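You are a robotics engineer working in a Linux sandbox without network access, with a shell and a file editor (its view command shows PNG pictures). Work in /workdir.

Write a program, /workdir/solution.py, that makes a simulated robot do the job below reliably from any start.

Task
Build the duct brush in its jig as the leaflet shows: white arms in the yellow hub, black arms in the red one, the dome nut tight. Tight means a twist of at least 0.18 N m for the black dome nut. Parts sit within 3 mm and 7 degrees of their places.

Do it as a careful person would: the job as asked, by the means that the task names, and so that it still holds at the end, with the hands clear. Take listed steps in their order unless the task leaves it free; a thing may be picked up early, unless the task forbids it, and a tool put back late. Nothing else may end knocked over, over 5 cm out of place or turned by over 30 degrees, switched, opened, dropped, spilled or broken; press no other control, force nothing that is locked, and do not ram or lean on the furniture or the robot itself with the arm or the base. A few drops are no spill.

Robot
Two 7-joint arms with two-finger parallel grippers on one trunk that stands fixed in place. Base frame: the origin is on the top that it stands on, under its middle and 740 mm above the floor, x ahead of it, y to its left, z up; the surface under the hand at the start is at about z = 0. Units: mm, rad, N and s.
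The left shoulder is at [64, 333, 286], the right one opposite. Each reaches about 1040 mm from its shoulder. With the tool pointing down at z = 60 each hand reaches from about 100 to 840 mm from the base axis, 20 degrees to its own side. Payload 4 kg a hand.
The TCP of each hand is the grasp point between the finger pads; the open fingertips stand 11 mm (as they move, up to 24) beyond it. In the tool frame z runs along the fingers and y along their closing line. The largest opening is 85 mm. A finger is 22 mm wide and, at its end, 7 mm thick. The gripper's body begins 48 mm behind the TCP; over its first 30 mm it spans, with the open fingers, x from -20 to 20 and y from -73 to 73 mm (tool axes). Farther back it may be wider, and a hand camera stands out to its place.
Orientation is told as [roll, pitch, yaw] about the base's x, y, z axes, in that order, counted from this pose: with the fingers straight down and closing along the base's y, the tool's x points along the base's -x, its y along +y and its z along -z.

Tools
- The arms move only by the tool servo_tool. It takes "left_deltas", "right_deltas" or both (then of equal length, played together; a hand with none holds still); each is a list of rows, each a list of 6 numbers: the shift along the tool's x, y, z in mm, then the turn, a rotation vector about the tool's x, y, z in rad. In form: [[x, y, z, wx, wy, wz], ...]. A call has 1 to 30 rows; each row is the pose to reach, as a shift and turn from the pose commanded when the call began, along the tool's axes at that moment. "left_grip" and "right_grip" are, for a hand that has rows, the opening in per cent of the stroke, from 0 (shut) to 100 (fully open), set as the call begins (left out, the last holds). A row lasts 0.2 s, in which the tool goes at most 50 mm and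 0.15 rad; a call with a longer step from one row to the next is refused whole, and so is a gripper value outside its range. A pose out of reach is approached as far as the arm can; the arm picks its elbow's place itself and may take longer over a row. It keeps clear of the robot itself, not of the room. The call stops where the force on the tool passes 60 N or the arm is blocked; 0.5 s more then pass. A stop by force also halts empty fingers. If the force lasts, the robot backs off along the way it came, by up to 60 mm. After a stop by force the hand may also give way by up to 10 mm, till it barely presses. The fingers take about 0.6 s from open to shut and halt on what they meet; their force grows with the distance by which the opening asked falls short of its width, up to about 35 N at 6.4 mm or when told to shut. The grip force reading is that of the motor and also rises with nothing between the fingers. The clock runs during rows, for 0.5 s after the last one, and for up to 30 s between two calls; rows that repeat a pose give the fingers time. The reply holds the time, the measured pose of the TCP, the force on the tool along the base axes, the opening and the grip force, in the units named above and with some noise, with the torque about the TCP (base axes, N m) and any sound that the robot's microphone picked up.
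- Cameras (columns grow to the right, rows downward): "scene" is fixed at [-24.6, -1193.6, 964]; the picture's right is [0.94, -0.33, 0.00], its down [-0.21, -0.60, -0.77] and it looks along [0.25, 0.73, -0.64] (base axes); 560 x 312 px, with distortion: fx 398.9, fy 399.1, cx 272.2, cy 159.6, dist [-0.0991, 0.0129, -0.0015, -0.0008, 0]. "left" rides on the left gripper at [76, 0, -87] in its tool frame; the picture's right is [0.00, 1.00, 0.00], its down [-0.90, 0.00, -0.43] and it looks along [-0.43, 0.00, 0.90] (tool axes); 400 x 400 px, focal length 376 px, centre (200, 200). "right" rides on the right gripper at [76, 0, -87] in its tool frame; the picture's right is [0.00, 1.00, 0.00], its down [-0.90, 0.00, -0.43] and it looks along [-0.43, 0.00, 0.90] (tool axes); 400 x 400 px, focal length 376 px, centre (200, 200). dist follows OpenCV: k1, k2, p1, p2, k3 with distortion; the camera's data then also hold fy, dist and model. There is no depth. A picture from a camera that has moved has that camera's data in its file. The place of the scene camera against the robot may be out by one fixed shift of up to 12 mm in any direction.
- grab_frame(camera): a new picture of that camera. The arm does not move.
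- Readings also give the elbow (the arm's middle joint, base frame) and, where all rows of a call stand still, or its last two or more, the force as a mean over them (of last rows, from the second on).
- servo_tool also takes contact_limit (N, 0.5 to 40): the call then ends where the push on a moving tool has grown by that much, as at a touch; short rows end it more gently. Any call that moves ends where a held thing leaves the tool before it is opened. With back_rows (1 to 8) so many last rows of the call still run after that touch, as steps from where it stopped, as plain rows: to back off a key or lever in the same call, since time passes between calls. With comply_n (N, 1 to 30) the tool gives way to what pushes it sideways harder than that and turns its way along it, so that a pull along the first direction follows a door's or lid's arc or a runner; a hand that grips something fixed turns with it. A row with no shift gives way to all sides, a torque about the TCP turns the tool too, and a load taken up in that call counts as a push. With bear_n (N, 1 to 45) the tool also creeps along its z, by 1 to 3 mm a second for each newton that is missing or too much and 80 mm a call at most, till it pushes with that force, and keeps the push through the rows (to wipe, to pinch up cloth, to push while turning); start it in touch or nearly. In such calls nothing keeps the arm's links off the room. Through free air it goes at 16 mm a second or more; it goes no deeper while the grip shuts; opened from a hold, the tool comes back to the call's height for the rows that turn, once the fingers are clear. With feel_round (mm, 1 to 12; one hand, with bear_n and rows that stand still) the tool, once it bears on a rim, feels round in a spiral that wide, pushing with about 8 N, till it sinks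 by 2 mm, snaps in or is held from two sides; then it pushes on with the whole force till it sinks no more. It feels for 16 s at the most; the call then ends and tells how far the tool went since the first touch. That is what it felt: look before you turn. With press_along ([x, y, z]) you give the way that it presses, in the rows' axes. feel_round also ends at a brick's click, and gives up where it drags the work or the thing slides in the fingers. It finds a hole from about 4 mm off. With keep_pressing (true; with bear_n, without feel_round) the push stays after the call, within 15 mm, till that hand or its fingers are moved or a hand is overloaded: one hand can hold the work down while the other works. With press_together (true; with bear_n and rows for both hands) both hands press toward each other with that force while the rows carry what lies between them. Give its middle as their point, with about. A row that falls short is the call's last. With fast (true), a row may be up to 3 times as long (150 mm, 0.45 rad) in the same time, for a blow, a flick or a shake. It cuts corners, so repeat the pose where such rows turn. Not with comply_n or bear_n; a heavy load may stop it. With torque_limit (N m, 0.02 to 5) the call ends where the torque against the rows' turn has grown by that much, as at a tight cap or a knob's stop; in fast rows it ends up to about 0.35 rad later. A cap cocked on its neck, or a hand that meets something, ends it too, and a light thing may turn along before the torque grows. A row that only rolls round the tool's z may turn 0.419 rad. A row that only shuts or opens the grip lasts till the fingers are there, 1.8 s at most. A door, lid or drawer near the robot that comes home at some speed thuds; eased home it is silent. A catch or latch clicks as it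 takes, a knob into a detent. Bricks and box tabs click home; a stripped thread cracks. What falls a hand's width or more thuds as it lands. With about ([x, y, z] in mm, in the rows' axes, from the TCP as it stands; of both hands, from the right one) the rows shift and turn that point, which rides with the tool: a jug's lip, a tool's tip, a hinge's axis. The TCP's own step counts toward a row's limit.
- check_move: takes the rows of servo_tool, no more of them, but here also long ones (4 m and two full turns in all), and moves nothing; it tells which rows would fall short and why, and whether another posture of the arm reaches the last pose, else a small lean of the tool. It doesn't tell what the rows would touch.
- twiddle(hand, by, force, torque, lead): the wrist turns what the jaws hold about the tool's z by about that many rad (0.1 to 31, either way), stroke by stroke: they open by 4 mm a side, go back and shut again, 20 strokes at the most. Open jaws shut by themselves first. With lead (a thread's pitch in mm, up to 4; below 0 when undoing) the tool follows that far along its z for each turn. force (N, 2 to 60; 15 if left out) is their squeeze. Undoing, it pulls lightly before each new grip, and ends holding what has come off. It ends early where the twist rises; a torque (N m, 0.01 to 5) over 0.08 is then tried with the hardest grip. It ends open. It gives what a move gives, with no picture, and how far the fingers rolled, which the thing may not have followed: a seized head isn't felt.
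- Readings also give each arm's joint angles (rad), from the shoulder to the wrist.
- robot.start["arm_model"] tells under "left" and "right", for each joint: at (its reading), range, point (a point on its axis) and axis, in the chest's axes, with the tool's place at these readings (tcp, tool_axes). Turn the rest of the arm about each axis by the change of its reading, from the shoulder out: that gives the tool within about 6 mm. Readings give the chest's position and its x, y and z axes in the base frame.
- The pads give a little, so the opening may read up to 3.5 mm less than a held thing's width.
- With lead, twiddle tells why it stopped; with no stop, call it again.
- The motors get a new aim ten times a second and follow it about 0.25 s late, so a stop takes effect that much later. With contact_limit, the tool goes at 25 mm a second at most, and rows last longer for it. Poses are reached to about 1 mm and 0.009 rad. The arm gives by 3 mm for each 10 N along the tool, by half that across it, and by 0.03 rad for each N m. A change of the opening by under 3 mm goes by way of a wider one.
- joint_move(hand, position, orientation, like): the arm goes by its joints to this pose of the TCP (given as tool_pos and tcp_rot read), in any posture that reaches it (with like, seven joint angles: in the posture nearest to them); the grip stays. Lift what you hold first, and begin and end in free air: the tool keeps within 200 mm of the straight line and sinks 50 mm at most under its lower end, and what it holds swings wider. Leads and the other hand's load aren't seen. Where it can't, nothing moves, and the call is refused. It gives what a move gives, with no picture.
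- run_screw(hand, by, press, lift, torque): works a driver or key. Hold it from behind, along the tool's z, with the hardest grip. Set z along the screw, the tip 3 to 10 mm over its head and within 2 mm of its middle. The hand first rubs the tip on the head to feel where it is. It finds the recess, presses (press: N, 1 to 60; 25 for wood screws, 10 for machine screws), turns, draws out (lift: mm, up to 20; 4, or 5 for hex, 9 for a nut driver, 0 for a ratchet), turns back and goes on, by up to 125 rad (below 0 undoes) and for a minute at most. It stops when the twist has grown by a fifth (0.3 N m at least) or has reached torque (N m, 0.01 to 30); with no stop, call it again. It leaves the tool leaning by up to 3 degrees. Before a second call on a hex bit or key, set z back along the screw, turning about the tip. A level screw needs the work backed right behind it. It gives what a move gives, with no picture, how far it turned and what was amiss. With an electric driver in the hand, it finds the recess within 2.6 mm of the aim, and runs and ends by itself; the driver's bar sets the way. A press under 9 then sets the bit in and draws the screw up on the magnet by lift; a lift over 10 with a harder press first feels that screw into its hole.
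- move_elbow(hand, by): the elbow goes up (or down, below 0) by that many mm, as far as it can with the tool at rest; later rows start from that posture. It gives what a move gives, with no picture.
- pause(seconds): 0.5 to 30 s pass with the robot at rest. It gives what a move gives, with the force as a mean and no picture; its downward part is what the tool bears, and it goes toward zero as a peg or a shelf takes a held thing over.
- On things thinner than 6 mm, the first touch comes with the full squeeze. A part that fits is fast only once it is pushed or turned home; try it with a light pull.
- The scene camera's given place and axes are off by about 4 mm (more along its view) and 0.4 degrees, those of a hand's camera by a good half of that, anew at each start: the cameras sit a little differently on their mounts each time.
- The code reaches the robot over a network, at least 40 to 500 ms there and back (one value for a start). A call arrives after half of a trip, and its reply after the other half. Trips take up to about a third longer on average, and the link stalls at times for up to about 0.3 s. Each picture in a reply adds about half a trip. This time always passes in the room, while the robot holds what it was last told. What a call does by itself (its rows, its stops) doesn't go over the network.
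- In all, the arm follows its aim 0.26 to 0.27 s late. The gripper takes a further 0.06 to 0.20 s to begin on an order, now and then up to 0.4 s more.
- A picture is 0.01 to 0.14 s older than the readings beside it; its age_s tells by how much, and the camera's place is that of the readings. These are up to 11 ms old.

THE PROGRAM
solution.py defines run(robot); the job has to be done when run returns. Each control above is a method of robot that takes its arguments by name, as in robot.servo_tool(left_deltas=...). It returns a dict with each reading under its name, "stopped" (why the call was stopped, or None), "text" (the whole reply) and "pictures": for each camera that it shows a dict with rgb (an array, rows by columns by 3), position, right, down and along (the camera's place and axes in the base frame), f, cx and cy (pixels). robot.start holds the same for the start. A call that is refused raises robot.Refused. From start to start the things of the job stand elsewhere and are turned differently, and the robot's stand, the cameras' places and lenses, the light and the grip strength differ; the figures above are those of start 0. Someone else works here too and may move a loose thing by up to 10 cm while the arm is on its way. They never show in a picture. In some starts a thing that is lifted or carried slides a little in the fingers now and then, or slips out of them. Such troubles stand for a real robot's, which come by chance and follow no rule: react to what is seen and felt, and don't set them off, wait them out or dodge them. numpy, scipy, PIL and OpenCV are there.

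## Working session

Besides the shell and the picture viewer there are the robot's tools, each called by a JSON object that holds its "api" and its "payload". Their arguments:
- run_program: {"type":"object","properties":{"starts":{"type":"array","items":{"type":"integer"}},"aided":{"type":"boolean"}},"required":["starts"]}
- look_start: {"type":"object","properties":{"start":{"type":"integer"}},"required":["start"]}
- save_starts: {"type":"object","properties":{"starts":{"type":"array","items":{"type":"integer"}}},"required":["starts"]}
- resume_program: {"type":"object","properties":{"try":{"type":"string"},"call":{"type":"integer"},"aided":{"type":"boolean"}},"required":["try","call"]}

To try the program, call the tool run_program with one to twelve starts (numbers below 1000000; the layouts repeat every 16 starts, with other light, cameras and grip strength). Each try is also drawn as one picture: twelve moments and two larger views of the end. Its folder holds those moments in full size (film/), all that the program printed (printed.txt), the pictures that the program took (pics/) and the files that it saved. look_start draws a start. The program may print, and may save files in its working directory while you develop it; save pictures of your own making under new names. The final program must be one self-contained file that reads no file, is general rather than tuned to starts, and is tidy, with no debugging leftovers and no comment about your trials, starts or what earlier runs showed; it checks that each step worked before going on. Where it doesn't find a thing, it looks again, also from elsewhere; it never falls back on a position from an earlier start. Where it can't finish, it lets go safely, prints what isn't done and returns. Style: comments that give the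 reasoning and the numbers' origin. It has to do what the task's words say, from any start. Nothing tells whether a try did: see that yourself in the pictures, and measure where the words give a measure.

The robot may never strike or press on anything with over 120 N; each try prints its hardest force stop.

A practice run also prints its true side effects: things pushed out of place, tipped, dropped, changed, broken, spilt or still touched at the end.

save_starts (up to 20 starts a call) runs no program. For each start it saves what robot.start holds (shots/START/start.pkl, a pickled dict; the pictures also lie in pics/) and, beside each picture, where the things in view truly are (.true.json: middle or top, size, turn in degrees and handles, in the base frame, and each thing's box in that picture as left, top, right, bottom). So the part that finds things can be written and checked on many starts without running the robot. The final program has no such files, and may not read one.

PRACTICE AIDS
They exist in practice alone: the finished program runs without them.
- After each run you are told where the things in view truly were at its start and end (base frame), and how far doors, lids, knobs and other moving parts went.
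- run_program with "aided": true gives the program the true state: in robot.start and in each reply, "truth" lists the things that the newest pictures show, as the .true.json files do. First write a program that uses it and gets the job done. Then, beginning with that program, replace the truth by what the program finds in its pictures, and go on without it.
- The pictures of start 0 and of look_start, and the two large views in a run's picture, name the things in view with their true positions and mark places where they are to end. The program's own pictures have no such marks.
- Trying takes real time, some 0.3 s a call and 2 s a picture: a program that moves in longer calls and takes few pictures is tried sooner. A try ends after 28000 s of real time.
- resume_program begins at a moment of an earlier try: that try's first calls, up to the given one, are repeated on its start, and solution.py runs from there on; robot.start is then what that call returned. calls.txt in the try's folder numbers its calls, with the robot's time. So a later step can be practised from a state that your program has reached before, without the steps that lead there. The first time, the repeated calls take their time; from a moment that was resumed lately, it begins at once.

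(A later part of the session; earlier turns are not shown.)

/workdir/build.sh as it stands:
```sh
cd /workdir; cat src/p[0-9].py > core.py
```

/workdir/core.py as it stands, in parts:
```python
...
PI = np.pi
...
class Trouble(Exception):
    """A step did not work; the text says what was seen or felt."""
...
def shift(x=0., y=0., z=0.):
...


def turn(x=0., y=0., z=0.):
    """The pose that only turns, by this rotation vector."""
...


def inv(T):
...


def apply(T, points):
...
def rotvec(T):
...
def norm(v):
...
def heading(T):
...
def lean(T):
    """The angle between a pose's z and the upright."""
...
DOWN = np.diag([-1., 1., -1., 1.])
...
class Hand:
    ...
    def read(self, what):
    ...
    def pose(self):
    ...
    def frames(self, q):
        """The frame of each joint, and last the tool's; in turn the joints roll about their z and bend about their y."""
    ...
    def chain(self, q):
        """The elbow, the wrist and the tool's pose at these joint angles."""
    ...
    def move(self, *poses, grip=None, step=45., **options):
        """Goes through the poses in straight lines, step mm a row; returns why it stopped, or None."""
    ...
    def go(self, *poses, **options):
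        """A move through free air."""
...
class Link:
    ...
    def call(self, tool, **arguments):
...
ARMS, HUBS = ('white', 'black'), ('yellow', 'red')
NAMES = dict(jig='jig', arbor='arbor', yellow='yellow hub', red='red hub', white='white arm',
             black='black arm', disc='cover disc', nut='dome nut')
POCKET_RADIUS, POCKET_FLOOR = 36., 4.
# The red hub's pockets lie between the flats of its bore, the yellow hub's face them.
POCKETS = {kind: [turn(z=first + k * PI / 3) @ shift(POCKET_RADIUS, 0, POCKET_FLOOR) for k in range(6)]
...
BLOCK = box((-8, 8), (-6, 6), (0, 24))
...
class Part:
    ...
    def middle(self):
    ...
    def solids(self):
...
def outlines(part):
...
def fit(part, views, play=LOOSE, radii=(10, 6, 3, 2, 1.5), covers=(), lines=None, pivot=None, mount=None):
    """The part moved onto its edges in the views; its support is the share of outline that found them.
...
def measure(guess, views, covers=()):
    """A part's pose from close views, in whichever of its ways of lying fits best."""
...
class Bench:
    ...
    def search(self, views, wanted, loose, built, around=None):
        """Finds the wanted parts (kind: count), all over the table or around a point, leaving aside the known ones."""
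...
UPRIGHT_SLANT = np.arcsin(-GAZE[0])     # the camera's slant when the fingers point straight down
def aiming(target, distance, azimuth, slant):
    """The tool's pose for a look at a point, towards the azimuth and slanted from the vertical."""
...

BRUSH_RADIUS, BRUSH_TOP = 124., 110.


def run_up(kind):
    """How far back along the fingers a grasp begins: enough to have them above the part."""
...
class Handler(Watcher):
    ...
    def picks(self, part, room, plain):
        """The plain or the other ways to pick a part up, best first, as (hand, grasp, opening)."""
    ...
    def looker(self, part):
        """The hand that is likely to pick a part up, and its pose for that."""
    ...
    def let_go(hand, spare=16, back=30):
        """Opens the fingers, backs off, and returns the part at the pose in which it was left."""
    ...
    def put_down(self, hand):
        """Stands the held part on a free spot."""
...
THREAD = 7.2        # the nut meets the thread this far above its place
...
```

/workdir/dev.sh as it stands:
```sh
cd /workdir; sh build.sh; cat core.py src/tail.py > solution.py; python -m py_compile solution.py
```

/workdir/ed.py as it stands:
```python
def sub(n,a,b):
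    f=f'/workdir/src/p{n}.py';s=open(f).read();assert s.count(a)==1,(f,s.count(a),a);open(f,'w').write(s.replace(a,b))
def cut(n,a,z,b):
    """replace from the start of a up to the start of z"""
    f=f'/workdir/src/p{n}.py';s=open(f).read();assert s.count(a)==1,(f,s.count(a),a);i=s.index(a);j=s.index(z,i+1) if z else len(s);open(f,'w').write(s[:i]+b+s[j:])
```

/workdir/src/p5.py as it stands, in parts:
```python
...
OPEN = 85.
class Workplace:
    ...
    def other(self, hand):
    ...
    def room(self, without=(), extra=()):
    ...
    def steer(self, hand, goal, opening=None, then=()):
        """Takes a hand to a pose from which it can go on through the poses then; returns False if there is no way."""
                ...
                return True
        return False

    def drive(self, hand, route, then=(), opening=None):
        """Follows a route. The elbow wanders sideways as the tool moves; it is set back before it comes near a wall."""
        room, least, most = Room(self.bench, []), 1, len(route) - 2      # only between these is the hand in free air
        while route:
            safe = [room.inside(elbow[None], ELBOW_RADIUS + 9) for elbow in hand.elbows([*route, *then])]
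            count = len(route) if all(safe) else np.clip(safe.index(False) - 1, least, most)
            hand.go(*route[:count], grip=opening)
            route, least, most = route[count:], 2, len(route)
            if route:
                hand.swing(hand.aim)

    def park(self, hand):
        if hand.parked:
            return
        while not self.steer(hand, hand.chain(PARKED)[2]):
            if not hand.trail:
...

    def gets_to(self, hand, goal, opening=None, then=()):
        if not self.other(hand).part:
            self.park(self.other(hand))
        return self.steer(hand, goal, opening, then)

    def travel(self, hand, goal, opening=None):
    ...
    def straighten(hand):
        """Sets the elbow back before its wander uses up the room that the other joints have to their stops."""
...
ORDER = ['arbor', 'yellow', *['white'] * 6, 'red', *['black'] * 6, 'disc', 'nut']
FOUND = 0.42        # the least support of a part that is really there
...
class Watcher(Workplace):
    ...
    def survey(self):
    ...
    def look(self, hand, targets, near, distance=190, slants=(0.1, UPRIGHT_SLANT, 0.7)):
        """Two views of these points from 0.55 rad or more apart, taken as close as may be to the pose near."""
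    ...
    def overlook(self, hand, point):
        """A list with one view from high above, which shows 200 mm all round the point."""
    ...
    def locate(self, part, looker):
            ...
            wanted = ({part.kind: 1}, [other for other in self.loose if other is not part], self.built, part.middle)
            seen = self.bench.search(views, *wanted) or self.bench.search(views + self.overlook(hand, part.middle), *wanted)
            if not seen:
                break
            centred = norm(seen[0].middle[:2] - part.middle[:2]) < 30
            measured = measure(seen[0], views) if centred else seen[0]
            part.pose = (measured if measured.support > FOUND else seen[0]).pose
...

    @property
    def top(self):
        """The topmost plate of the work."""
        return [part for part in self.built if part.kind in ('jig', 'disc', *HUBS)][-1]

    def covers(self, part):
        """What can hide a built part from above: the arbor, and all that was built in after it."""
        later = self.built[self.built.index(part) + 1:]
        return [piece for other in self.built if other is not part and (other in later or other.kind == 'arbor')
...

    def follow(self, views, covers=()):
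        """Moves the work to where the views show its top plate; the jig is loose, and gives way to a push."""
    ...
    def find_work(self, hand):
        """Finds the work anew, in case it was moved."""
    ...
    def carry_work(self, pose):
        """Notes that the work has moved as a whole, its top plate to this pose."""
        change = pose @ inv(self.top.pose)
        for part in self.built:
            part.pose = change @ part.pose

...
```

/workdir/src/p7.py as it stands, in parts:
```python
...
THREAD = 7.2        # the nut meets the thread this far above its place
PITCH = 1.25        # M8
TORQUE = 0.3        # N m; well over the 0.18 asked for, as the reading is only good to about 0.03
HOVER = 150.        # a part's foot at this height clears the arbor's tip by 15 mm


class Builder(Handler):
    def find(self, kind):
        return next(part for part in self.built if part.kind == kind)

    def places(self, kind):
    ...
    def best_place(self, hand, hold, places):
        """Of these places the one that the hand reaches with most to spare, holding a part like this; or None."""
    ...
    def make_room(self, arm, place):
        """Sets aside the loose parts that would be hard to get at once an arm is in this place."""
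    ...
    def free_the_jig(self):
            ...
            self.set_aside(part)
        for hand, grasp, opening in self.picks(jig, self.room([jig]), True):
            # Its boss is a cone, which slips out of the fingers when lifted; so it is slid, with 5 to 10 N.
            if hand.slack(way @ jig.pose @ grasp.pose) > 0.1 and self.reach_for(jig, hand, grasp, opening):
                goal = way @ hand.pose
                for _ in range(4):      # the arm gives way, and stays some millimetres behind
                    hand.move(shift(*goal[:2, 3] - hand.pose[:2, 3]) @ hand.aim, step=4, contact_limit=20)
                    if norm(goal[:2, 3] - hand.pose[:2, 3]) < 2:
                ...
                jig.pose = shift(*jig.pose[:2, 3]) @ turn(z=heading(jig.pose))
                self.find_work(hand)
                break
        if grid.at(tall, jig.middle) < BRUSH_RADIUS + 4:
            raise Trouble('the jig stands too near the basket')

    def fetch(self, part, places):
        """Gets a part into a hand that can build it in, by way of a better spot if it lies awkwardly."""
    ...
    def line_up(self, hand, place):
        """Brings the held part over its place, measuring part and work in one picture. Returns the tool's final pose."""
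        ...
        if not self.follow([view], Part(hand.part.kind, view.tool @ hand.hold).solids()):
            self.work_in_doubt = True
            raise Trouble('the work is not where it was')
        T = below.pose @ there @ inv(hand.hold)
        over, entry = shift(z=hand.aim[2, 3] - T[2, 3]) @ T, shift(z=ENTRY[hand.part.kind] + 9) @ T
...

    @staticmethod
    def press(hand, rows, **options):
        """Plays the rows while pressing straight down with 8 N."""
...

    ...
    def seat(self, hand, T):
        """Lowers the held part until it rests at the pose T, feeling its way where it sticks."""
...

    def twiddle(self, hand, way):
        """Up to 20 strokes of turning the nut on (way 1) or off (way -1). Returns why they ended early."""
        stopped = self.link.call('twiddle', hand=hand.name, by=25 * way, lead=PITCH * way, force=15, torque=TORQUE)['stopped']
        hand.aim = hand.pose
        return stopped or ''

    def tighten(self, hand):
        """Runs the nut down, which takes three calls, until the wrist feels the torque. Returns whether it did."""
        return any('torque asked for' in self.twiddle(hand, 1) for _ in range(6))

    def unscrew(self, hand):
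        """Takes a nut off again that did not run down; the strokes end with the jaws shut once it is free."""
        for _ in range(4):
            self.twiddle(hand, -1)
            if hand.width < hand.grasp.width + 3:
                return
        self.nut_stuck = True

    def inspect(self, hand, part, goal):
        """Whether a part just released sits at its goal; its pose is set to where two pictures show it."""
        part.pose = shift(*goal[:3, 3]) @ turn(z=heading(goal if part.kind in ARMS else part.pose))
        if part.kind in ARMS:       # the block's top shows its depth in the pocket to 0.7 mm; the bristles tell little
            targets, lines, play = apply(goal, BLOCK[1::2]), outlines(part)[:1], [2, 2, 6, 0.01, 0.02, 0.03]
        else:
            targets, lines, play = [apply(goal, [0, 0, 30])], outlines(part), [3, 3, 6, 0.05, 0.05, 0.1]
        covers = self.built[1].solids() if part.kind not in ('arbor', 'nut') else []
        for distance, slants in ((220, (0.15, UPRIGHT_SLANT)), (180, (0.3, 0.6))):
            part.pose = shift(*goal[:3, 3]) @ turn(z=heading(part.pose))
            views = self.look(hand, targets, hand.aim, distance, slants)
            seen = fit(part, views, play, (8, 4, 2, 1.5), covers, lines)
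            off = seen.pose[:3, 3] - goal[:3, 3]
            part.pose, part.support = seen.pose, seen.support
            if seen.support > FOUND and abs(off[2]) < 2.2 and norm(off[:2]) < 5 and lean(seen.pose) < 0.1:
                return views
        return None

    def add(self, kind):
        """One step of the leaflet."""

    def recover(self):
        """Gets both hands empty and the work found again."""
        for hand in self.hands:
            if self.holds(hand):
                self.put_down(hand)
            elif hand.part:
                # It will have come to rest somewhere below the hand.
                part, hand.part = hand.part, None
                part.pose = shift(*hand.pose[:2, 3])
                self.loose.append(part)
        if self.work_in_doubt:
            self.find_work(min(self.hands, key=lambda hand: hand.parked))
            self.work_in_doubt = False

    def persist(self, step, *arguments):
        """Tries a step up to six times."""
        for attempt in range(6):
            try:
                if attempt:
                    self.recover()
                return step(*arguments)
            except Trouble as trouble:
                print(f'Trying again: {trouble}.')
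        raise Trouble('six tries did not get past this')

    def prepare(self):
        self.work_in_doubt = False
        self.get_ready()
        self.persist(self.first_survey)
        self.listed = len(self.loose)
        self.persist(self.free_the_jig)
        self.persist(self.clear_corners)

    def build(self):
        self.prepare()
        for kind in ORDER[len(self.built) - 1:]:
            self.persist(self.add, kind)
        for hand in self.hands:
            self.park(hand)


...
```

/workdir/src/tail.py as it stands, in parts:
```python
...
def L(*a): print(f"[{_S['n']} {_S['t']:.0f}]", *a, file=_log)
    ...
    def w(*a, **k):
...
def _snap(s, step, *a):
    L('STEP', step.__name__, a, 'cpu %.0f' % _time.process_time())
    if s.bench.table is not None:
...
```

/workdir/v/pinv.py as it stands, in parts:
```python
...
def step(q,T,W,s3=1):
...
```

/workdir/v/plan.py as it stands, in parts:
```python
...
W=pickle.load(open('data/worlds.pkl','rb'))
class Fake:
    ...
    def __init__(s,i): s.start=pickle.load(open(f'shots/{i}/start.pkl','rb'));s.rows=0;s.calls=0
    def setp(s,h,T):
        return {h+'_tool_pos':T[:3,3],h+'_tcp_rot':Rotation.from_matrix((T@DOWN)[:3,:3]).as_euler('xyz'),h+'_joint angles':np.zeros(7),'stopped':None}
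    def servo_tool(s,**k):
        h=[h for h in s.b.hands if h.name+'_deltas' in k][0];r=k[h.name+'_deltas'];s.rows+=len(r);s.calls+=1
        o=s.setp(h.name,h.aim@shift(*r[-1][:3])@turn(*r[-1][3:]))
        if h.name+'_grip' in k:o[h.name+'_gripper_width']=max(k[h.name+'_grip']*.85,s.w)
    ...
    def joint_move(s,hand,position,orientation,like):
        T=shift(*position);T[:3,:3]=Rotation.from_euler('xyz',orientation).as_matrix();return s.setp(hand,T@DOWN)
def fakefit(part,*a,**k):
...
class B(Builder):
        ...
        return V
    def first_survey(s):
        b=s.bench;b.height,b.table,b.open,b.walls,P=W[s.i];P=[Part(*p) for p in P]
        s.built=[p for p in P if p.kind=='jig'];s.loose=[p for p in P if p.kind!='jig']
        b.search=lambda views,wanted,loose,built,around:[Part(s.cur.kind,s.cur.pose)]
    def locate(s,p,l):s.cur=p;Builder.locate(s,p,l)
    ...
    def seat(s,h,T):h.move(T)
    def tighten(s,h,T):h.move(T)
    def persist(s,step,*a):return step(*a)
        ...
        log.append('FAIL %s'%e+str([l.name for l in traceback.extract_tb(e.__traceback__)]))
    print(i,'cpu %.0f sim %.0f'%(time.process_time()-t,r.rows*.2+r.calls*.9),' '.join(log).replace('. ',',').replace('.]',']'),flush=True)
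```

```bash
cd /workdir && python - <<'E'
from ed import *
cut(7,"    def twiddle(self, hand, way):","    def recover",'''    def tighten(self, hand):
        """Runs the nut down, which takes about three calls, until the wrist feels the torque. Returns whether it did."""
        return any('torque asked for' in self.twiddle(hand, 1) for _ in range(7))

    def inspect(self, hand, part, place):
        """Checks in two pictures that a part just released sits in its place, and counts it as built."""
        kind, (below, there) = part.kind, place
        if kind in ARMS:        # the block's top shows its depth in the pocket to 0.7 mm; the bristles tell little
            targets, lines, play = BLOCK[1::2], outlines(part)[:1], [2, 2, 6, 0.01, 0.02, 0.03]
        else:
            there = shift(*there[:3, 3]) @ turn(z=heading(inv(below.pose) @ part.pose))
            targets, lines, play = [[0, 0, 30]], outlines(part), [3, 3, 6, 0.05, 0.05, 0.1]
        for distance, slants in ((220, (0.15, UPRIGHT_SLANT)), (180, (0.3, 0.6))):
            part.pose = below.pose @ there
            views = self.look(hand, apply(part.pose, targets), hand.aim, distance, slants)
            if kind not in (*HUBS, 'disc'):
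                self.follow(views, part.solids())
            goal = below.pose @ there
            seen = fit(Part(kind, goal), views, play, (8, 4, 2, 1.5), [] if kind in ('arbor', 'nut') else self.built[1].solids(), lines)
            off, part.pose = seen.pose[:3, 3] - goal[:3, 3], seen.pose
            if seen.support > FOUND and abs(off[2]) < 2.2 and norm(off[:2]) < 5 and lean(seen.pose) < 0.1:
                # The disc has play on the arbor; the other parts show where the whole work is.
                part.pose = shift(*off[:2] * (kind == 'disc')) @ goal
                self.loose.remove(part)
                self.built.append(part)
                if kind in HUBS:
                    self.follow(views)
                return
        raise Trouble(f'the {NAMES[kind]} does not sit in its place')

    def add(self, kind):
        """One step of the leaflet."""
        if len(self.loose) < self.listed or not any(part.kind == kind for part in self.loose):
            self.survey()
            self.listed = len(self.loose)
        # Those nearest to the work go first, before the brush grows over them.
        part = min((part for part in self.loose if part.kind == kind), default=None,
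                   key=lambda part: norm(part.middle[:2] - self.top.middle[:2]))
        if part is None:
            raise Trouble(f'no {NAMES[kind]} is to be seen')
        places = self.places(kind)
        if kind in ARMS:
            self.make_room(part, places[0])
        hand = self.fetch(part, places)
        place = self.best_place(hand, hand.hold, places) or places[0]
        self.seat(hand, shift(z=THREAD * (kind == 'nut')) @ self.line_up(hand, place))
        tight = kind != 'nut' or self.tighten(hand)
        self.loose.append(self.let_go(hand, spare=9))
        if not tight:
            raise Trouble('the nut does not get tight')
        self.inspect(hand, part, place)
        self.listed -= 1

''')
cut(7,"    def recover(self):",None,'''    def recover(self):
        """Gets both hands empty and the work found again."""
        for hand in self.hands:
            if self.holds(hand):
                self.put_down(hand)
            elif hand.part:
                # It will have come to rest somewhere below the hand.
                part, hand.part = hand.part, None
                part.pose = shift(*hand.pose[:2, 3])
                self.loose.append(part)
        if self.work_in_doubt:
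            self.work_in_doubt = False
            self.find_work(min(self.hands, key=lambda hand: hand.parked))

    def persist(self, step, *arguments):
        """Tries a step up to TRIES times."""
        for attempt in range(TRIES):
            try:
                if attempt:
                    self.recover()
                return step(*arguments)
            except Trouble as trouble:
                print(f'A step did not work: {trouble}.')
        raise Trouble(f'{TRIES} tries did not get past this')

    def prepare(self):
        self.persist(self.get_ready)
        self.persist(self.first_survey)
        self.listed = len(self.loose)
        self.persist(self.free_the_jig)
        self.persist(self.clear_corners)

    def build(self):
        self.prepare()
        for kind in ORDER[len(self.built) - 1:]:
            self.persist(self.add, kind)

    def withdraw(self):
        """Leaves both hands empty and clear of the table."""
        for hand in self.hands:
            if self.holds(hand):
                try:
                    self.put_down(hand)
                except Trouble:     # with no way to a free spot, it is set on whatever lies below
                    hand.move(shift(z=-hand.aim[2, 3]) @ hand.aim, step=5, contact_limit=4)
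                    self.loose.append(self.let_go(hand, back=70))
            hand.part = None
        for hand in self.hands:
            try:
                self.park(hand)
            except Trouble as trouble:
                print(f'The {hand.name} hand stays where it is: {trouble}.')


def run(robot):
    builder = Builder(robot)
    try:
        builder.build()
        print('The brush is built and its nut is tight.')
    except Trouble as trouble:
        print(f'Not done, as {trouble}: ' + ', '.join(NAMES[kind] for kind in ORDER[max(0, len(builder.built) - 1):]))
    builder.withdraw()
''')
sub(7,'''PITCH = 1.25        # M8
TORQUE = 0.3        # N m; well over the 0.18 asked for, as the reading is only good to about 0.03
''','')
sub(7,'''

class Builder(Handler):
''','''TRIES = 8


class Builder(Handler):
    def __init__(self, robot):
        super().__init__(robot)
        self.listed = 0                 # so many loose parts should be known; with fewer, one has been lost sight of
        self.work_in_doubt = False

''')
sub(7,'''        for hand, grasp, opening in self.picks(jig, self.room([jig]), True):
''','''        self.work_in_doubt = True
        for hand, grasp, opening in self.picks(jig, self.room([jig]), True):
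''')
sub(7,'''                self.find_work(hand)
                break
''','''                self.find_work(hand)
                self.work_in_doubt = False
                break
''')
sub(6,'''BRUSH_RADIUS, BRUSH_TOP = 124., 110.
''','''BRUSH_RADIUS, BRUSH_TOP = 124., 110.
PITCH = 1.25        # of the arbor's M8 thread
TORQUE = 0.3        # N m; well over the 0.18 asked for, as the reading is only good to about 0.03
''')
sub(6,'''            return False
        self.loose.remove(part)
        hand.go(shift(z=25) @ hand.aim, step=7)
''','''            return False
        # A nut that did not run down is still on its thread. Undoing ends with the jaws shut once it is free.
        if part.kind == 'nut' and norm(part.middle[:2] - self.top.middle[:2]) < 8:
            for _ in range(5):
                self.twiddle(hand, -1)
                if hand.width < grasp.width + 3:
                    break
            else:
                self.let_go(hand)
                raise Trouble('the nut does not come off again')
        self.loose.remove(part)
        hand.go(shift(z=25) @ hand.aim, step=7)
''')
sub(6,'''    @staticmethod
    def holds(hand):''','''    def twiddle(self, hand, way):
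        """Up to 20 strokes of turning the nut on (way 1) or off (way -1). Returns why they ended early."""
        reply = self.link.call('twiddle', hand=hand.name, by=25 * way, lead=PITCH * way, force=15, torque=TORQUE)
        hand.aim = hand.pose
        return reply['stopped'] or ''

    @staticmethod
    def holds(hand):''')
sub(5,'''            seen = self.bench.search(views, *wanted) or self.bench.search(views + self.overlook(hand, part.middle), *wanted)
''','''            # The search is for parts on the table; one left on the work is measured where it was last seen.
            seen = ([part] if part.middle[2] > 75 - 20 * (part.kind != 'arbor') and not attempt else
                    self.bench.search(views, *wanted) or self.bench.search(views + self.overlook(hand, part.middle), *wanted))
''')
sub(5,'''        for _ in range(4):
            hand, near = looker(part)''','''        for attempt in range(4):
            hand, near = looker(part)''')
sub(5,"measured = measure(seen[0], views) if centred else seen[0]","measured = measure(seen[0], views) if centred else seen[0]")
sub(5,'''        if hand.parked:
            return
        while not''','''        if hand.parked:
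            return
        while not''')
sub(5,'''        if not self.other(hand).part:
            self.park(self.other(hand))
''','''        if not self.other(hand).part:
            self.park(self.other(hand))
''')
E
grep -n "straighten" src/p*.py
```

```text
src/p5.py:66:        self.straighten(hand)
src/p5.py:79:    def straighten(hand):
src/p5.py:177:        self.straighten(hand)
```

```bash
cd /workdir && python - <<'E'
from ed import *
sub(7,'''    def add(self, kind):
        """One step of the leaflet."""
''','''    @property
    def to_do(self):
        return ORDER[max(0, len(self.built) - 1):]

    def add(self):
        """The leaflet's next step."""
        kind = self.to_do[0]
''')
sub(7,'''        self.listed -= 1
''','''        self.listed -= 1
        self.straighten(hand)
''')
sub(7,'''        for kind in ORDER[len(self.built) - 1:]:
            self.persist(self.add, kind)
''','''        while self.to_do:
            self.persist(self.add)
''')
sub(7,"for kind in ORDER[max(0, len(builder.built) - 1):]))","for kind in builder.to_do))")
sub(7,'''    def persist(self, step, *arguments):''','''    def persist(self, step):''')
sub(7,'''return step(*arguments)''','''return step()''')
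sub(7,'''        kind = self.to_do[0]
''','''        if not self.to_do:
            return
        kind = self.to_do[0]
''')
sub(5,"[part] if part.middle[2] > 75 - 20 * (part.kind != 'arbor') and not attempt else","[part] if self.on_work(part) and not attempt else")
sub(5,'''    def covers(self, part):''','''    def on_work(self, part):
        return part.pose[2, 3] > 18 and norm(part.middle[:2] - self.top.middle[:2]) < BRUSH_RADIUS

    def covers(self, part):''')
sub(6,"BRUSH_RADIUS, BRUSH_TOP = 124., 110.\n","")
sub(2,"POCKET_RADIUS, POCKET_FLOOR = 36., 4.\n","BRUSH_RADIUS, BRUSH_TOP = 124., 110.\nPOCKET_RADIUS, POCKET_FLOOR = 36., 4.\n")
s=open('src/tail.py').read()
s=s.replace("L('STEP', step.__name__, a, 'cpu","L('STEP', step.__name__, s.to_do[:1], 'cpu")
open('src/tail.py','w').write(s)
s=open('v/plan.py').read()
s=s.replace("""    def setp(s,h,T):
        return {h+'_tool_pos':T[:3,3],h+'_tcp_rot':Rotation.from_matrix((T@DOWN)[:3,:3]).as_euler('xyz'),h+'_joint angles':np.zeros(7),'stopped':None}
""","""    def setp(s,h,T,q):
        e=h.chain(q)[0];h=h.name;s.j3=max(s.j3,abs(q[2]))
        return {h+'_tool_pos':T[:3,3],h+'_tcp_rot':Rotation.from_matrix((T@DOWN)[:3,:3]).as_euler('xyz'),h+'_joint angles':q,h+'_elbow':e,'stopped':None}
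    j3=0;wall=999;swings=0;lim=9
    def follow(s,h,poses):
        q=np.array(h.read('joint angles'))
        for T in poses:
          for _ in range(2):
            *frames,tool=h.frames(q)
            axes=[f[:3,:3]@a for f,a in zip(frames,h.axes)]
            J=np.array([[*np.cross(a,tool[:3,3]-f[:3,3]),*a] for f,a in zip(frames,axes)])
            q=q+np.linalg.pinv(J.T)@np.r_[T[:3,3]-tool[:3,3],rotvec(T@inv(tool))]
          e=h.chain(q)[0];w=W[s.b.i][3];s.wall=min(s.wall,w[2]-e[1],e[1]-w[1])
          if s.b.bench.table is not None:s.lim=min(s.lim,(q-h.range[:,0]).min(),(h.range[:,1]-q).min())
        return q
""")
s=s.replace("o=s.setp(h.name,h.aim@shift(*r[-1][:3])@turn(*r[-1][3:]))","P=[h.aim@shift(*x[:3])@turn(*x[3:]) for x in r];o=s.setp(h,P[-1],s.follow(h,P))")
s=s.replace("return s.setp(hand,T@DOWN)","s.swings+=1;return s.setp([h for h in s.b.hands if h.name==hand][0],T@DOWN,np.array(like))")
s=s.replace("""    def first_survey(s):
""","""    def first_survey(s):
        for hand in s.hands[::-1]:
            for y,(x,slant) in product((110,330),((230,.3),(520,0.))):s.travel(hand,aiming((x,hand.side*y,0),480/np.cos(slant),PI,slant),OPEN)
""")
s=s.replace("def tighten(s,h,T):h.move(T)","def tighten(s,h):return True")
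s=s.replace("print(i,'cpu %.0f sim %.0f'%(time.process_time()-t,r.rows*.2+r.calls*.9)","print(i,'cpu %.0f sim %.0f wall %.0f j3 %.1f swings %d lim %.2f'%(time.process_time()-t,r.rows*.2+r.calls*.9,r.wall,r.j3,r.swings,r.lim)")
open('v/plan.py','w').write(s)
E
sh dev.sh; export OMP_NUM_THREADS=1; (python v/plan.py 3 4 12 13 0 1 2 5 > v/o1.txt 2>&1 &  python v/plan.py 6 7 8 9 10 11 14 15 > v/o2.txt 2>&1; wait); cut -c1-420 v/o1.txt v/o2.txt
```

```text
3 cpu 37 sim 954 wall 80 j3 1.0 swings 9 lim 0.07 Lwhi*1.0 >aside[580, 60] Lbla*1.0 >aside[440, 80] Larb Ryel Lwhi Rwhi Rwhi Lwhi Lwhi Lbla >aside[580, 60] Rwhi Rred Rbla Rbla*0.3 >aside[ 340,-660] Rbla Rbla*0.6 >aside[ 300,-640] Rbla Rbla Rbla Rbla*0.3 >aside[ 300,-640] Rbla Rdis Lnut
4 cpu 36 sim 1015 wall 78 j3 1.3 swings 12 lim 0.09 Ljig JIG->[ 378,-178] Larb*1.0 Rarb Ryel Rwhi Rwhi Rwhi Rwhi Lbla >aside[ 200,-140] Lwhi*1.0 Rwhi Rbla*0.3 >aside[ 360,-640] Rbla*0.3 >aside[ 460,-640] Rwhi Rred Lbla Rbla Lbla Lbla*0.3 >aside[220,-80] Lbla Rbla Rbla Rdis Rnut
  cur nut [ 356.   -160.    134.39] yaw -89.3 lean 21.0 sup 0.00 [ 356.  -160.   118.8] walls [np.float64(742.0), -2000.0, np.float64(452.0)] [('left', array([ 367.47, -166.62,  223.07])), ('right', array([ 538.65, -286.5 ,  684.04]))]
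  picks [('right', 0.0, 49.4), ('right', 0.0, 49.4), ('right', 0.0, 49.4), ('right', 0.0, 49.4), ('right', 0.0, 49.4), ('right', 0.0, 49.4), ('right', 0.0, 49.4), ('right', 0.0, 49.4)]
  picks [('right', 0.3, 49.4), ('right', 0.3, 49.4), ('right', 0.3, 49.4), ('right', 0.3, 49.4), ('right', 0.3, 49.4), ('right', 0.3, 49.4), ('right', 0.3, 49.4), ('right', 0.3, 49.4)]
  
      left
      (np.float64(15.7), np.float64(0.86), True, 21, [357.0, -142.0, 123.0])
      (np.float64(15.7), np.float64(0.86), True, 21, [355.0, -178.0, 123.0])
      (np.float64(15.7), np.float64(0.86), True, 21, [348.0, -143.0, 123.0])
      (np.float64(15.7), np.float64(0.86), True, 21, [346.0, -175.0, 123.0])
  
      right
      (np.float64(15.7), np.float64(0.83), False, 37, [371.0, -151.0, 123.0])
      (np.float64(15.7), np.float64(0.83), False, 37, [356.0, -178.0, 123.0])
      (np.float64(15.7), np.float64(0.83), False, 27, [366.0, -175.0, 123.0])
      (np.float64(15.7), np.float64(0.76), False, 37, [364.0, -145.0, 123.0])
12 cpu 35 sim 973 wall 77 j3 1.5 swings 13 lim 0.11 Lbla*1.4 >aside[300,160] Larb Lyel Lwhi Rwhi Rwhi Rwhi Rbla*0.3 >aside[ 440,-460] Rwhi*1.0 Lwhi Rwhi Rred*0.3 >aside[420,100] Rred Lbla Rbla Rbla*0.8 >aside[ 340,-680] Rbla Rbla Rbla Rbla Rdis Lnut FAIL the dome nut does not sit in its place['<module>', 'build', 'persist', 'add', 'inspect']
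13 cpu 43 sim 1051 wall 94 j3 1.1 swings 12 lim 0.08 Rwhi*0.6 >aside[400, 80] Rbla*1.0 >aside[ 460,-420] Rarb Ryel Lwhi Rwhi Rwhi Rwhi Rbla*0.6 >aside[ 400,-500] Rbla >aside[ 360,-620] Lwhi*1.0 >aside[540,200] Lwhi Lbla*0.3 >aside[340, 80] Lwhi Rred Lbla Rbla Rbla Rbla Rbla*0.6 >aside[ 380,-520] Rbla Rbla Rdis*0.3 >aside[ 420,-620] Rdis Rnut*0.3 >aside[200, 80] Rnut
  cur black [ 270.98 -179.18   93.47] yaw -76.0 lean 10.0 sup 0.00 [ 261.63 -141.65   78.94] walls [np.float64(694.0), -2000.0, np.float64(496.0)] [('left', array([540.07, 285.55, 684.18])), ('right', array([ 268.31, -153.31,  177.07]))]
  picks [('right', 0.0, 30), ('left', 0.0, 30), ('right', 0.0, 30)]
  picks [('right', 1.0, 42.0), ('right', 1.0, 42.0), ('right', 1.0, 42.0), ('right', 1.0, 42.0), ('right', 1.0, 42.0), ('right', 1.0, 42.0), ('right', 1.0, 42.0), ('right', 1.0, 42.0)]
  
      left
      (np.float64(49.7), np.float64(0.8), False, 10, [241.0, -188.0, 130.0])
      (np.float64(45.8), np.float64(0.79), False, 10, [241.0, -188.0, 126.0])
      (np.float64(45.5), np.float64(0.85), False, 12, [305.0, -172.0, 126.0])
      (np.float64(41.6), np.float64(0.84), False, 12, [305.0, -172.0, 122.0])
  
      right
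      (np.float64(58.0), np.float64(0.24), False, 30, [234.0, -224.0, 138.0])
      (np.float64(58.0), np.float64(0.23), False, 30, [234.0, -224.0, 138.0])
      (np.float64(54.5), np.float64(0.22), False, 30, [233.0, -222.0, 135.0])
      (np.float64(54.5), np.float64(0.21), False, 30, [325.0, -199.0, 135.0])
0 cpu 38 sim 919 wall 80 j3 1.6 swings 9 lim 0.06 Lwhi*1.0 >aside[600,260] Lbla*0.3 >aside[560,120] Larb Ryel Rwhi*1.0 Lwhi Rwhi Rwhi >aside[240,120] Rwhi Rwhi Rwhi Lbla >aside[400,140] Lwhi Rred*0.3 >aside[ 320,-640] Rred Lbla Rbla*0.6 >aside[ 260,-340] Lbla Rbla Rbla Rbla FAIL the black arm does not sit in its place['<module>', 'build', 'persist', 'add', 'inspect']
1 cpu 38 sim 1063 wall 164 j3 1.2 swings 12 lim 0.06 Larb Lyel*0.3 >aside[280,320] Ryel Rwhi*1.0 Lwhi Rwhi Lwhi >aside[460,300] Lwhi Lwhi*0.3 >aside[340,340] Rwhi Lwhi*0.6 >aside[280,300] Rwhi Rbla >aside[200,160] Lwhi Lred Rbla Lbla Rbla Lbla Lbla Lbla Rdis Lnut*0.3 >aside[260,340] Rnut
2 cpu 30 sim 992 wall 135 j3 1.7 swings 7 lim 0.14 Rwhi*0.6 >aside[ 360,-560] Larb Ryel Rwhi Rwhi Rwhi Rwhi Rbla >aside[440,  0] Lwhi Lbla >aside[360, 40] Lbla >aside[ 280,-300] Rwhi Rred*0.3 >aside[ 380,-580] Rred Lbla >aside[400,180] Lbla Lbla Lbla Lbla Lbla Rbla Rdis Rnut
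  cur nut [379.   144.   134.39] yaw -86.3 lean 21.0 sup 0.00 [379.  144.  118.8] walls [np.float64(742.0), -2000.0, np.float64(746.0)] [('left', array([379.  , 157.25, 223.07])), ('right', array([ 538.63, -286.51,  683.88]))]
  picks [('left', 0.0, 49.4), ('left', 0.0, 49.4), ('left', 0.0, 49.4), ('left', 0.0, 49.4), ('left', 0.0, 49.4), ('left', 0.0, 49.4), ('left', 0.0, 49.4), ('left', 0.0, 49.4)]
  picks [('left', 0.3, 49.4), ('left', 0.3, 49.4), ('left', 0.3, 49.4), ('left', 0.3, 49.4), ('left', 0.3, 49.4), ('left', 0.3, 49.4), ('left', 0.3, 49.4), ('left', 0.3, 49.4)]
  
      left
      (np.float64(3.7), np.float64(0.86), False, 49, [386.0, 141.0, 123.0])
      (np.float64(3.7), np.float64(0.86), False, 49, [383.0, 138.0, 123.0])
      (np.float64(3.7), np.float64(0.85), False, 49, [375.0, 138.0, 123.0])
      (np.float64(3.7), np.float64(0.84), False, 49, [385.0, 141.0, 123.0])
  
      right
      (np.float64(3.7), np.float64(0.89), False, 49, [379.0, 151.0, 123.0])
      (np.float64(3.7), np.float64(0.89), False, 27, [380.0, 137.0, 123.0])
      (np.float64(3.7), np.float64(0.86), True, 21, [386.0, 146.0, 123.0])
      (np.float64(3.7), np.float64(0.86), True, 21, [386.0, 140.0, 123.0])
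5 cpu 35 sim 1046 wall 250 j3 1.1 swings 11 lim 0.16 Lwhi*1.0 Rwhi >aside[ 360,-140] Rbla*1.0 >aside[ 300,-220] Larb Lyel*0.3 >aside[420,600] Lyel Rwhi Rwhi Lwhi Lwhi Rwhi Rbla >aside[ 360,-120] Rbla >aside[200,100] Lwhi Lred Rbla Rbla Rbla Rbla Lbla Lbla Rdis*0.3 >aside[ 380,-220] Ldis Lnut FAIL the dome nut does not sit in its place['<module>', 'build', 'persist', 'add', 'inspect']
  cur black [267.07 107.3   93.05] yaw 100.0 lean 15.7 sup 0.00 [273.8   69.18  78.85] walls [np.float64(738.0), -2000.0, np.float64(648.0)] [('left', array([280.39,  80.83, 176.85])), ('right', array([ 535.75, -287.7 ,  683.81]))]
  picks [('left', 0.0, 30), ('right', 0.0, 30), ('right', 0.0, 30), ('left', 0.0, 30)]
  picks [('left', 1.0, 42.0), ('left', 1.0, 42.0), ('left', 1.0, 42.0), ('left', 0.3, 30), ('left', 1.0, 42.0), ('left', 1.0, 42.0), ('left', 1.0, 42.0), ('left', 1.0, 42.0)]
  
      left
      (np.float64(48.6), np.float64(0.34), False, 16, [237.0, 103.0, 129.0])
      (np.float64(48.6), np.float64(0.32), False, 16, [297.0, 114.0, 129.0])
      (np.float64(44.8), np.float64(0.33), False, 16, [237.0, 103.0, 125.0])
      (np.float64(44.8), np.float64(0.32), False, 16, [297.0, 114.0, 125.0])
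  
      right
      (np.float64(56.2), np.float64(0.44), False, 32, [305.0, 149.0, 136.0])
      (np.float64(56.2), np.float64(0.12), False, 32, [305.0, 149.0, 136.0])
      (np.float64(50.7), np.float64(0.45), False, 32, [307.0, 152.0, 131.0])
      (np.float64(50.7), np.float64(0.12), False, 32, [307.0, 152.0, 131.0])
6 cpu 25 sim 773 wall 193 j3 1.5 swings 9 lim 0.17 Rarb*1.8 Lyel*0.3 >aside[580,480] Lyel Lwhi Rwhi Lwhi*0.3 >aside[340,320] Rwhi Lwhi Lwhi Rbla >aside[340,280] Lwhi Lred Lbla Lbla Lbla Rbla Lbla FAIL the black arm does not sit in its place['<module>', 'build', 'persist', 'add', 'inspect']
7 cpu 35 sim 986 wall 184 j3 2.5 swings 12 lim 0.08 Ljig JIG->[382, 28] Larb Lyel*0.3 >aside[580,400] Lyel Rwhi Rwhi Lwhi Rwhi Rwhi Rbla >aside[200,120] Lwhi Rred*0.3 >aside[ 280,-320] Lred Lbla Rbla Rbla*1.4 Lbla Lbla Rbla*1.0 >aside[ 220,-100] Lbla Lbla Rdis Lnut
8 cpu 32 sim 1048 wall 150 j3 1.5 swings 8 lim 0.10 Ljig JIG->[ 376,-110] Rarb Ryel Rwhi Rwhi Rwhi Rwhi >aside[260,240] Rwhi Lbla >aside[200,-80] Lwhi Lbla >aside[ 300,-320] Lwhi Rred*0.3 >aside[ 400,-540] Rred Lbla Lbla Rbla Lbla Lbla*0.3 >aside[ 260,-360] Lbla Rnut >aside[300, 60] Rbla*0.3 >aside[ 380,-540] Rbla Rdis Rnut
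  cur nut [356.    40.   134.39] yaw -90.1 lean 21.0 sup 0.00 [356.   40.  118.8] walls [np.float64(740.0), -2000.0, np.float64(644.0)] [('left', array([369.25,  40.  , 223.07])), ('right', array([ 534.19, -287.8 ,  683.86]))]
  picks [('left', 0.0, 49.4), ('left', 0.0, 49.4), ('left', 0.0, 49.4), ('left', 0.0, 49.4), ('left', 0.0, 49.4), ('left', 0.0, 49.4), ('left', 0.0, 49.4), ('left', 0.0, 49.4)]
  picks [('left', 0.3, 49.4), ('left', 0.3, 49.4), ('left', 0.3, 49.4), ('left', 0.3, 49.4), ('left', 0.3, 49.4), ('left', 0.3, 49.4), ('left', 0.3, 49.4), ('left', 0.3, 49.4)]
  
      left
      (np.float64(15.7), np.float64(0.89), False, 27, [340.0, 30.0, 123.0])
      (np.float64(15.7), np.float64(0.86), False, 49, [373.0, 39.0, 123.0])
      (np.float64(15.7), np.float64(0.66), False, 49, [339.0, 41.0, 123.0])
      (np.float64(15.7), np.float64(0.63), False, 37, [340.0, 31.0, 123.0])
  
      right
      (np.float64(15.7), np.float64(0.82), False, 49, [346.0, 26.0, 123.0])
      (np.float64(15.7), np.float64(0.76), False, 27, [372.0, 50.0, 123.0])
      (np.float64(15.7), np.float64(0.7), False, 37, [365.0, 55.0, 123.0])
      (np.float64(15.7), np.float64(0.68), True, 21, [375.0, 38.0, 123.0])
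9 cpu 41 sim 1067 wall 131 j3 1.5 swings 12 lim 0.05 Rwhi*1.4 >aside[560,340] Rbla*1.4 >aside[ 460,-220] Larb Lyel*0.3 >aside[280,320] Ryel Lwhi*1.0 Rwhi Lwhi Lwhi Lwhi*0.6 >aside[280,300] Rwhi Lwhi Lbla >aside[ 320,-260] Lwhi*1.5 Rwhi Rred*0.6 >aside[ 420,-500] Rred Lbla Lbla Lbla Lbla Lbla Lbla Rdis Lnut FAIL the dome nut does not sit in its place['<module>', 'build', 'persist', 'add', 'inspect']
10 cpu 29 sim 920 wall 243 j3 1.2 swings 9 lim 0.11 Ljig JIG->[376, 38] Larb Lyel*0.3 >aside[280,320] Ryel Rwhi Rwhi Rwhi Lwhi Rwhi >aside[220,140] Rwhi Lwhi Rred*0.3 >aside[ 420,-520] Rred Lbla Lbla Lbla Lbla Lbla Lbla Rdis Lnut
11 cpu 28 sim 946 wall 191 j3 1.1 swings 9 lim 0.17 Lwhi*1.0 >aside[460,240] Larb Lyel*0.3 >aside[500,480] Lyel Rwhi Lwhi Lnut*0.3 >aside[360,220] Rwhi Lwhi*1.0 >aside[560,240] Lwhi Lwhi Lbla >aside[ 200,-180] Lwhi Lred Lbla Lbla Lbla Lbla Rbla Rbla Rdis Rnut
  cur black [365.57  96.82  92.51] yaw -98.0 lean 21.0 sup 0.00 [370.99 135.4   78.73] walls [np.float64(740.0), -2000.0, np.float64(744.0)] [('left', array([539.21, 286.56, 683.89])), ('right', array([377.61, 123.89, 176.57]))]
  picks [('left', 0.0, 30), ('left', 0.0, 30), ('right', 0.0, 30), ('right', 0.0, 30)]
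  picks [('left', 0.6, 30), ('right', 1.0, 42.0), ('right', 1.0, 42.0), ('right', 1.0, 42.0), ('right', 1.0, 42.0), ('left', 1.0, 42.0), ('right', 1.0, 42.0), ('left', 1.0, 42.0)]
  
      left
      (np.float64(54.9), np.float64(0.83), False, 35, [314.0, 69.0, 135.0])
      (np.float64(54.9), np.float64(0.24), False, 35, [408.0, 56.0, 135.0])
      (np.float64(49.2), np.float64(0.84), False, 35, [407.0, 53.0, 129.0])
      (np.float64(49.2), np.float64(0.24), False, 35, [407.0, 53.0, 129.0])
  
      right
      (np.float64(54.9), np.float64(0.21), False, 35, [408.0, 56.0, 135.0])
      (np.float64(54.9), np.float64(0.21), False, 35, [314.0, 69.0, 135.0])
      (np.float64(49.2), np.float64(0.21), False, 35, [407.0, 53.0, 129.0])
      (np.float64(49.2), np.float64(0.21), False, 35, [407.0, 53.0, 129.0])
14 cpu 24 sim 808 wall 186 j3 1.2 swings 6 lim 0.08 Larb Lyel Lwhi Rwhi Lwhi*0.6 >aside[280,360] Rwhi Lwhi Lwhi Lwhi*0.6 >aside[280,360] Rwhi Lred Lbla Lbla Lbla Lbla Lbla Rbla*1.0 >aside[ 420,-120] Rbla FAIL the black arm does not sit in its place['<module>', 'build', 'persist', 'add', 'inspect']
15 cpu 33 sim 1006 wall 90 j3 1.0 swings 8 lim 0.11 Ljig JIG->[ 378,-122] Lbla*0.3 >aside[580, 60] Larb Ryel Lwhi Lwhi >aside[200,-80] Lwhi Lwhi Rwhi Lwhi Lbla >aside[ 240,-280] Lwhi Rred*0.3 >aside[ 320,-640] Rred Lbla Rbla Rbla Lbla Rbla*0.6 >aside[ 220,-260] Lbla Rbla*0.6 >aside[ 260,-660] Rbla Rdis Rnut
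```

```bash
cd /workdir && python - <<'E'
from ed import *
sub(5,'''        change = pose @ inv(self.top.pose)
''','''        old = self.top.pose
        change = shift(*pose[:2, 3]) @ turn(z=heading(pose) - heading(old)) @ shift(*-old[:2, 3])
''')
E
sh dev.sh; export OMP_NUM_THREADS=1; (python v/plan.py 12 0 5  > v/o1.txt 2>&1 &  python v/plan.py 6 9 14 > v/o2.txt 2>&1; wait); cut -c1-420 v/o1.txt v/o2.txt
```

```text
12 cpu 29 sim 966 wall 77 j3 1.5 swings 13 lim 0.11 Lbla*1.4 >aside[300,160] Larb Lyel Lwhi Rwhi Rwhi Rwhi Rbla*0.3 >aside[ 440,-460] Rwhi*1.0 Lwhi Rwhi Rred*0.3 >aside[420,100] Rred Lbla Rbla Rbla*0.8 >aside[ 340,-680] Rbla Rbla Rbla Rbla Rdis Lnut
0 cpu 33 sim 1051 wall 80 j3 1.6 swings 11 lim 0.06 Lwhi*1.0 >aside[600,260] Lbla*0.3 >aside[560,120] Larb Ryel Rwhi*1.0 Lwhi Rwhi Rwhi >aside[240,120] Rwhi Rwhi Rwhi Lbla >aside[400,140] Lwhi Rred*0.3 >aside[ 320,-640] Rred Lbla Rbla*0.6 >aside[ 260,-340] Lbla Rbla Rbla Rbla Lbla Rdis Rnut
5 cpu 36 sim 1040 wall 250 j3 1.1 swings 11 lim 0.16 Lwhi*1.0 Rwhi >aside[ 360,-140] Rbla*1.0 >aside[ 300,-220] Larb Lyel*0.3 >aside[420,600] Lyel Rwhi Rwhi Lwhi Lwhi Rwhi Rbla >aside[ 360,-120] Rbla >aside[200,100] Lwhi Lred Rbla Rbla Rbla Rbla Lbla Lbla Rdis*0.3 >aside[ 380,-220] Ldis Lnut
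/workdir/core.py:247: UserWarning: Gimbal lock detected. Setting third angle to zero since it is not possible to uniquely determine all angles.
  reply = getattr(self.robot, tool)(**arguments)
6 cpu 25 sim 988 wall 193 j3 1.5 swings 10 lim 0.09 Rarb*1.8 Lyel*0.3 >aside[580,480] Lyel Lwhi Rwhi Lwhi*0.3 >aside[340,320] Rwhi Lwhi Lwhi Rbla >aside[340,280] Lwhi Lred Lbla Lbla Lbla Rbla Lbla Lbla >aside[ 260,-320] Lbla Rdis Lnut*1.0 Rnut
9 cpu 37 sim 1061 wall 131 j3 1.5 swings 12 lim 0.05 Rwhi*1.4 >aside[560,340] Rbla*1.4 >aside[ 460,-220] Larb Lyel*0.3 >aside[280,320] Ryel Lwhi*1.0 Rwhi Lwhi Lwhi Lwhi*0.6 >aside[280,300] Rwhi Lwhi Lbla >aside[ 320,-260] Lwhi*1.5 Rwhi Rred*0.6 >aside[ 420,-500] Rred Lbla Lbla Lbla Lbla Lbla Lbla Rdis Lnut
14 cpu 29 sim 886 wall 186 j3 1.2 swings 7 lim 0.08 Larb Lyel Lwhi Rwhi Lwhi*0.6 >aside[280,360] Rwhi Lwhi Lwhi Lwhi*0.6 >aside[280,360] Rwhi Lred Lbla Lbla Lbla Lbla Lbla Rbla*1.0 >aside[ 420,-120] Rbla Rdis Lnut
```

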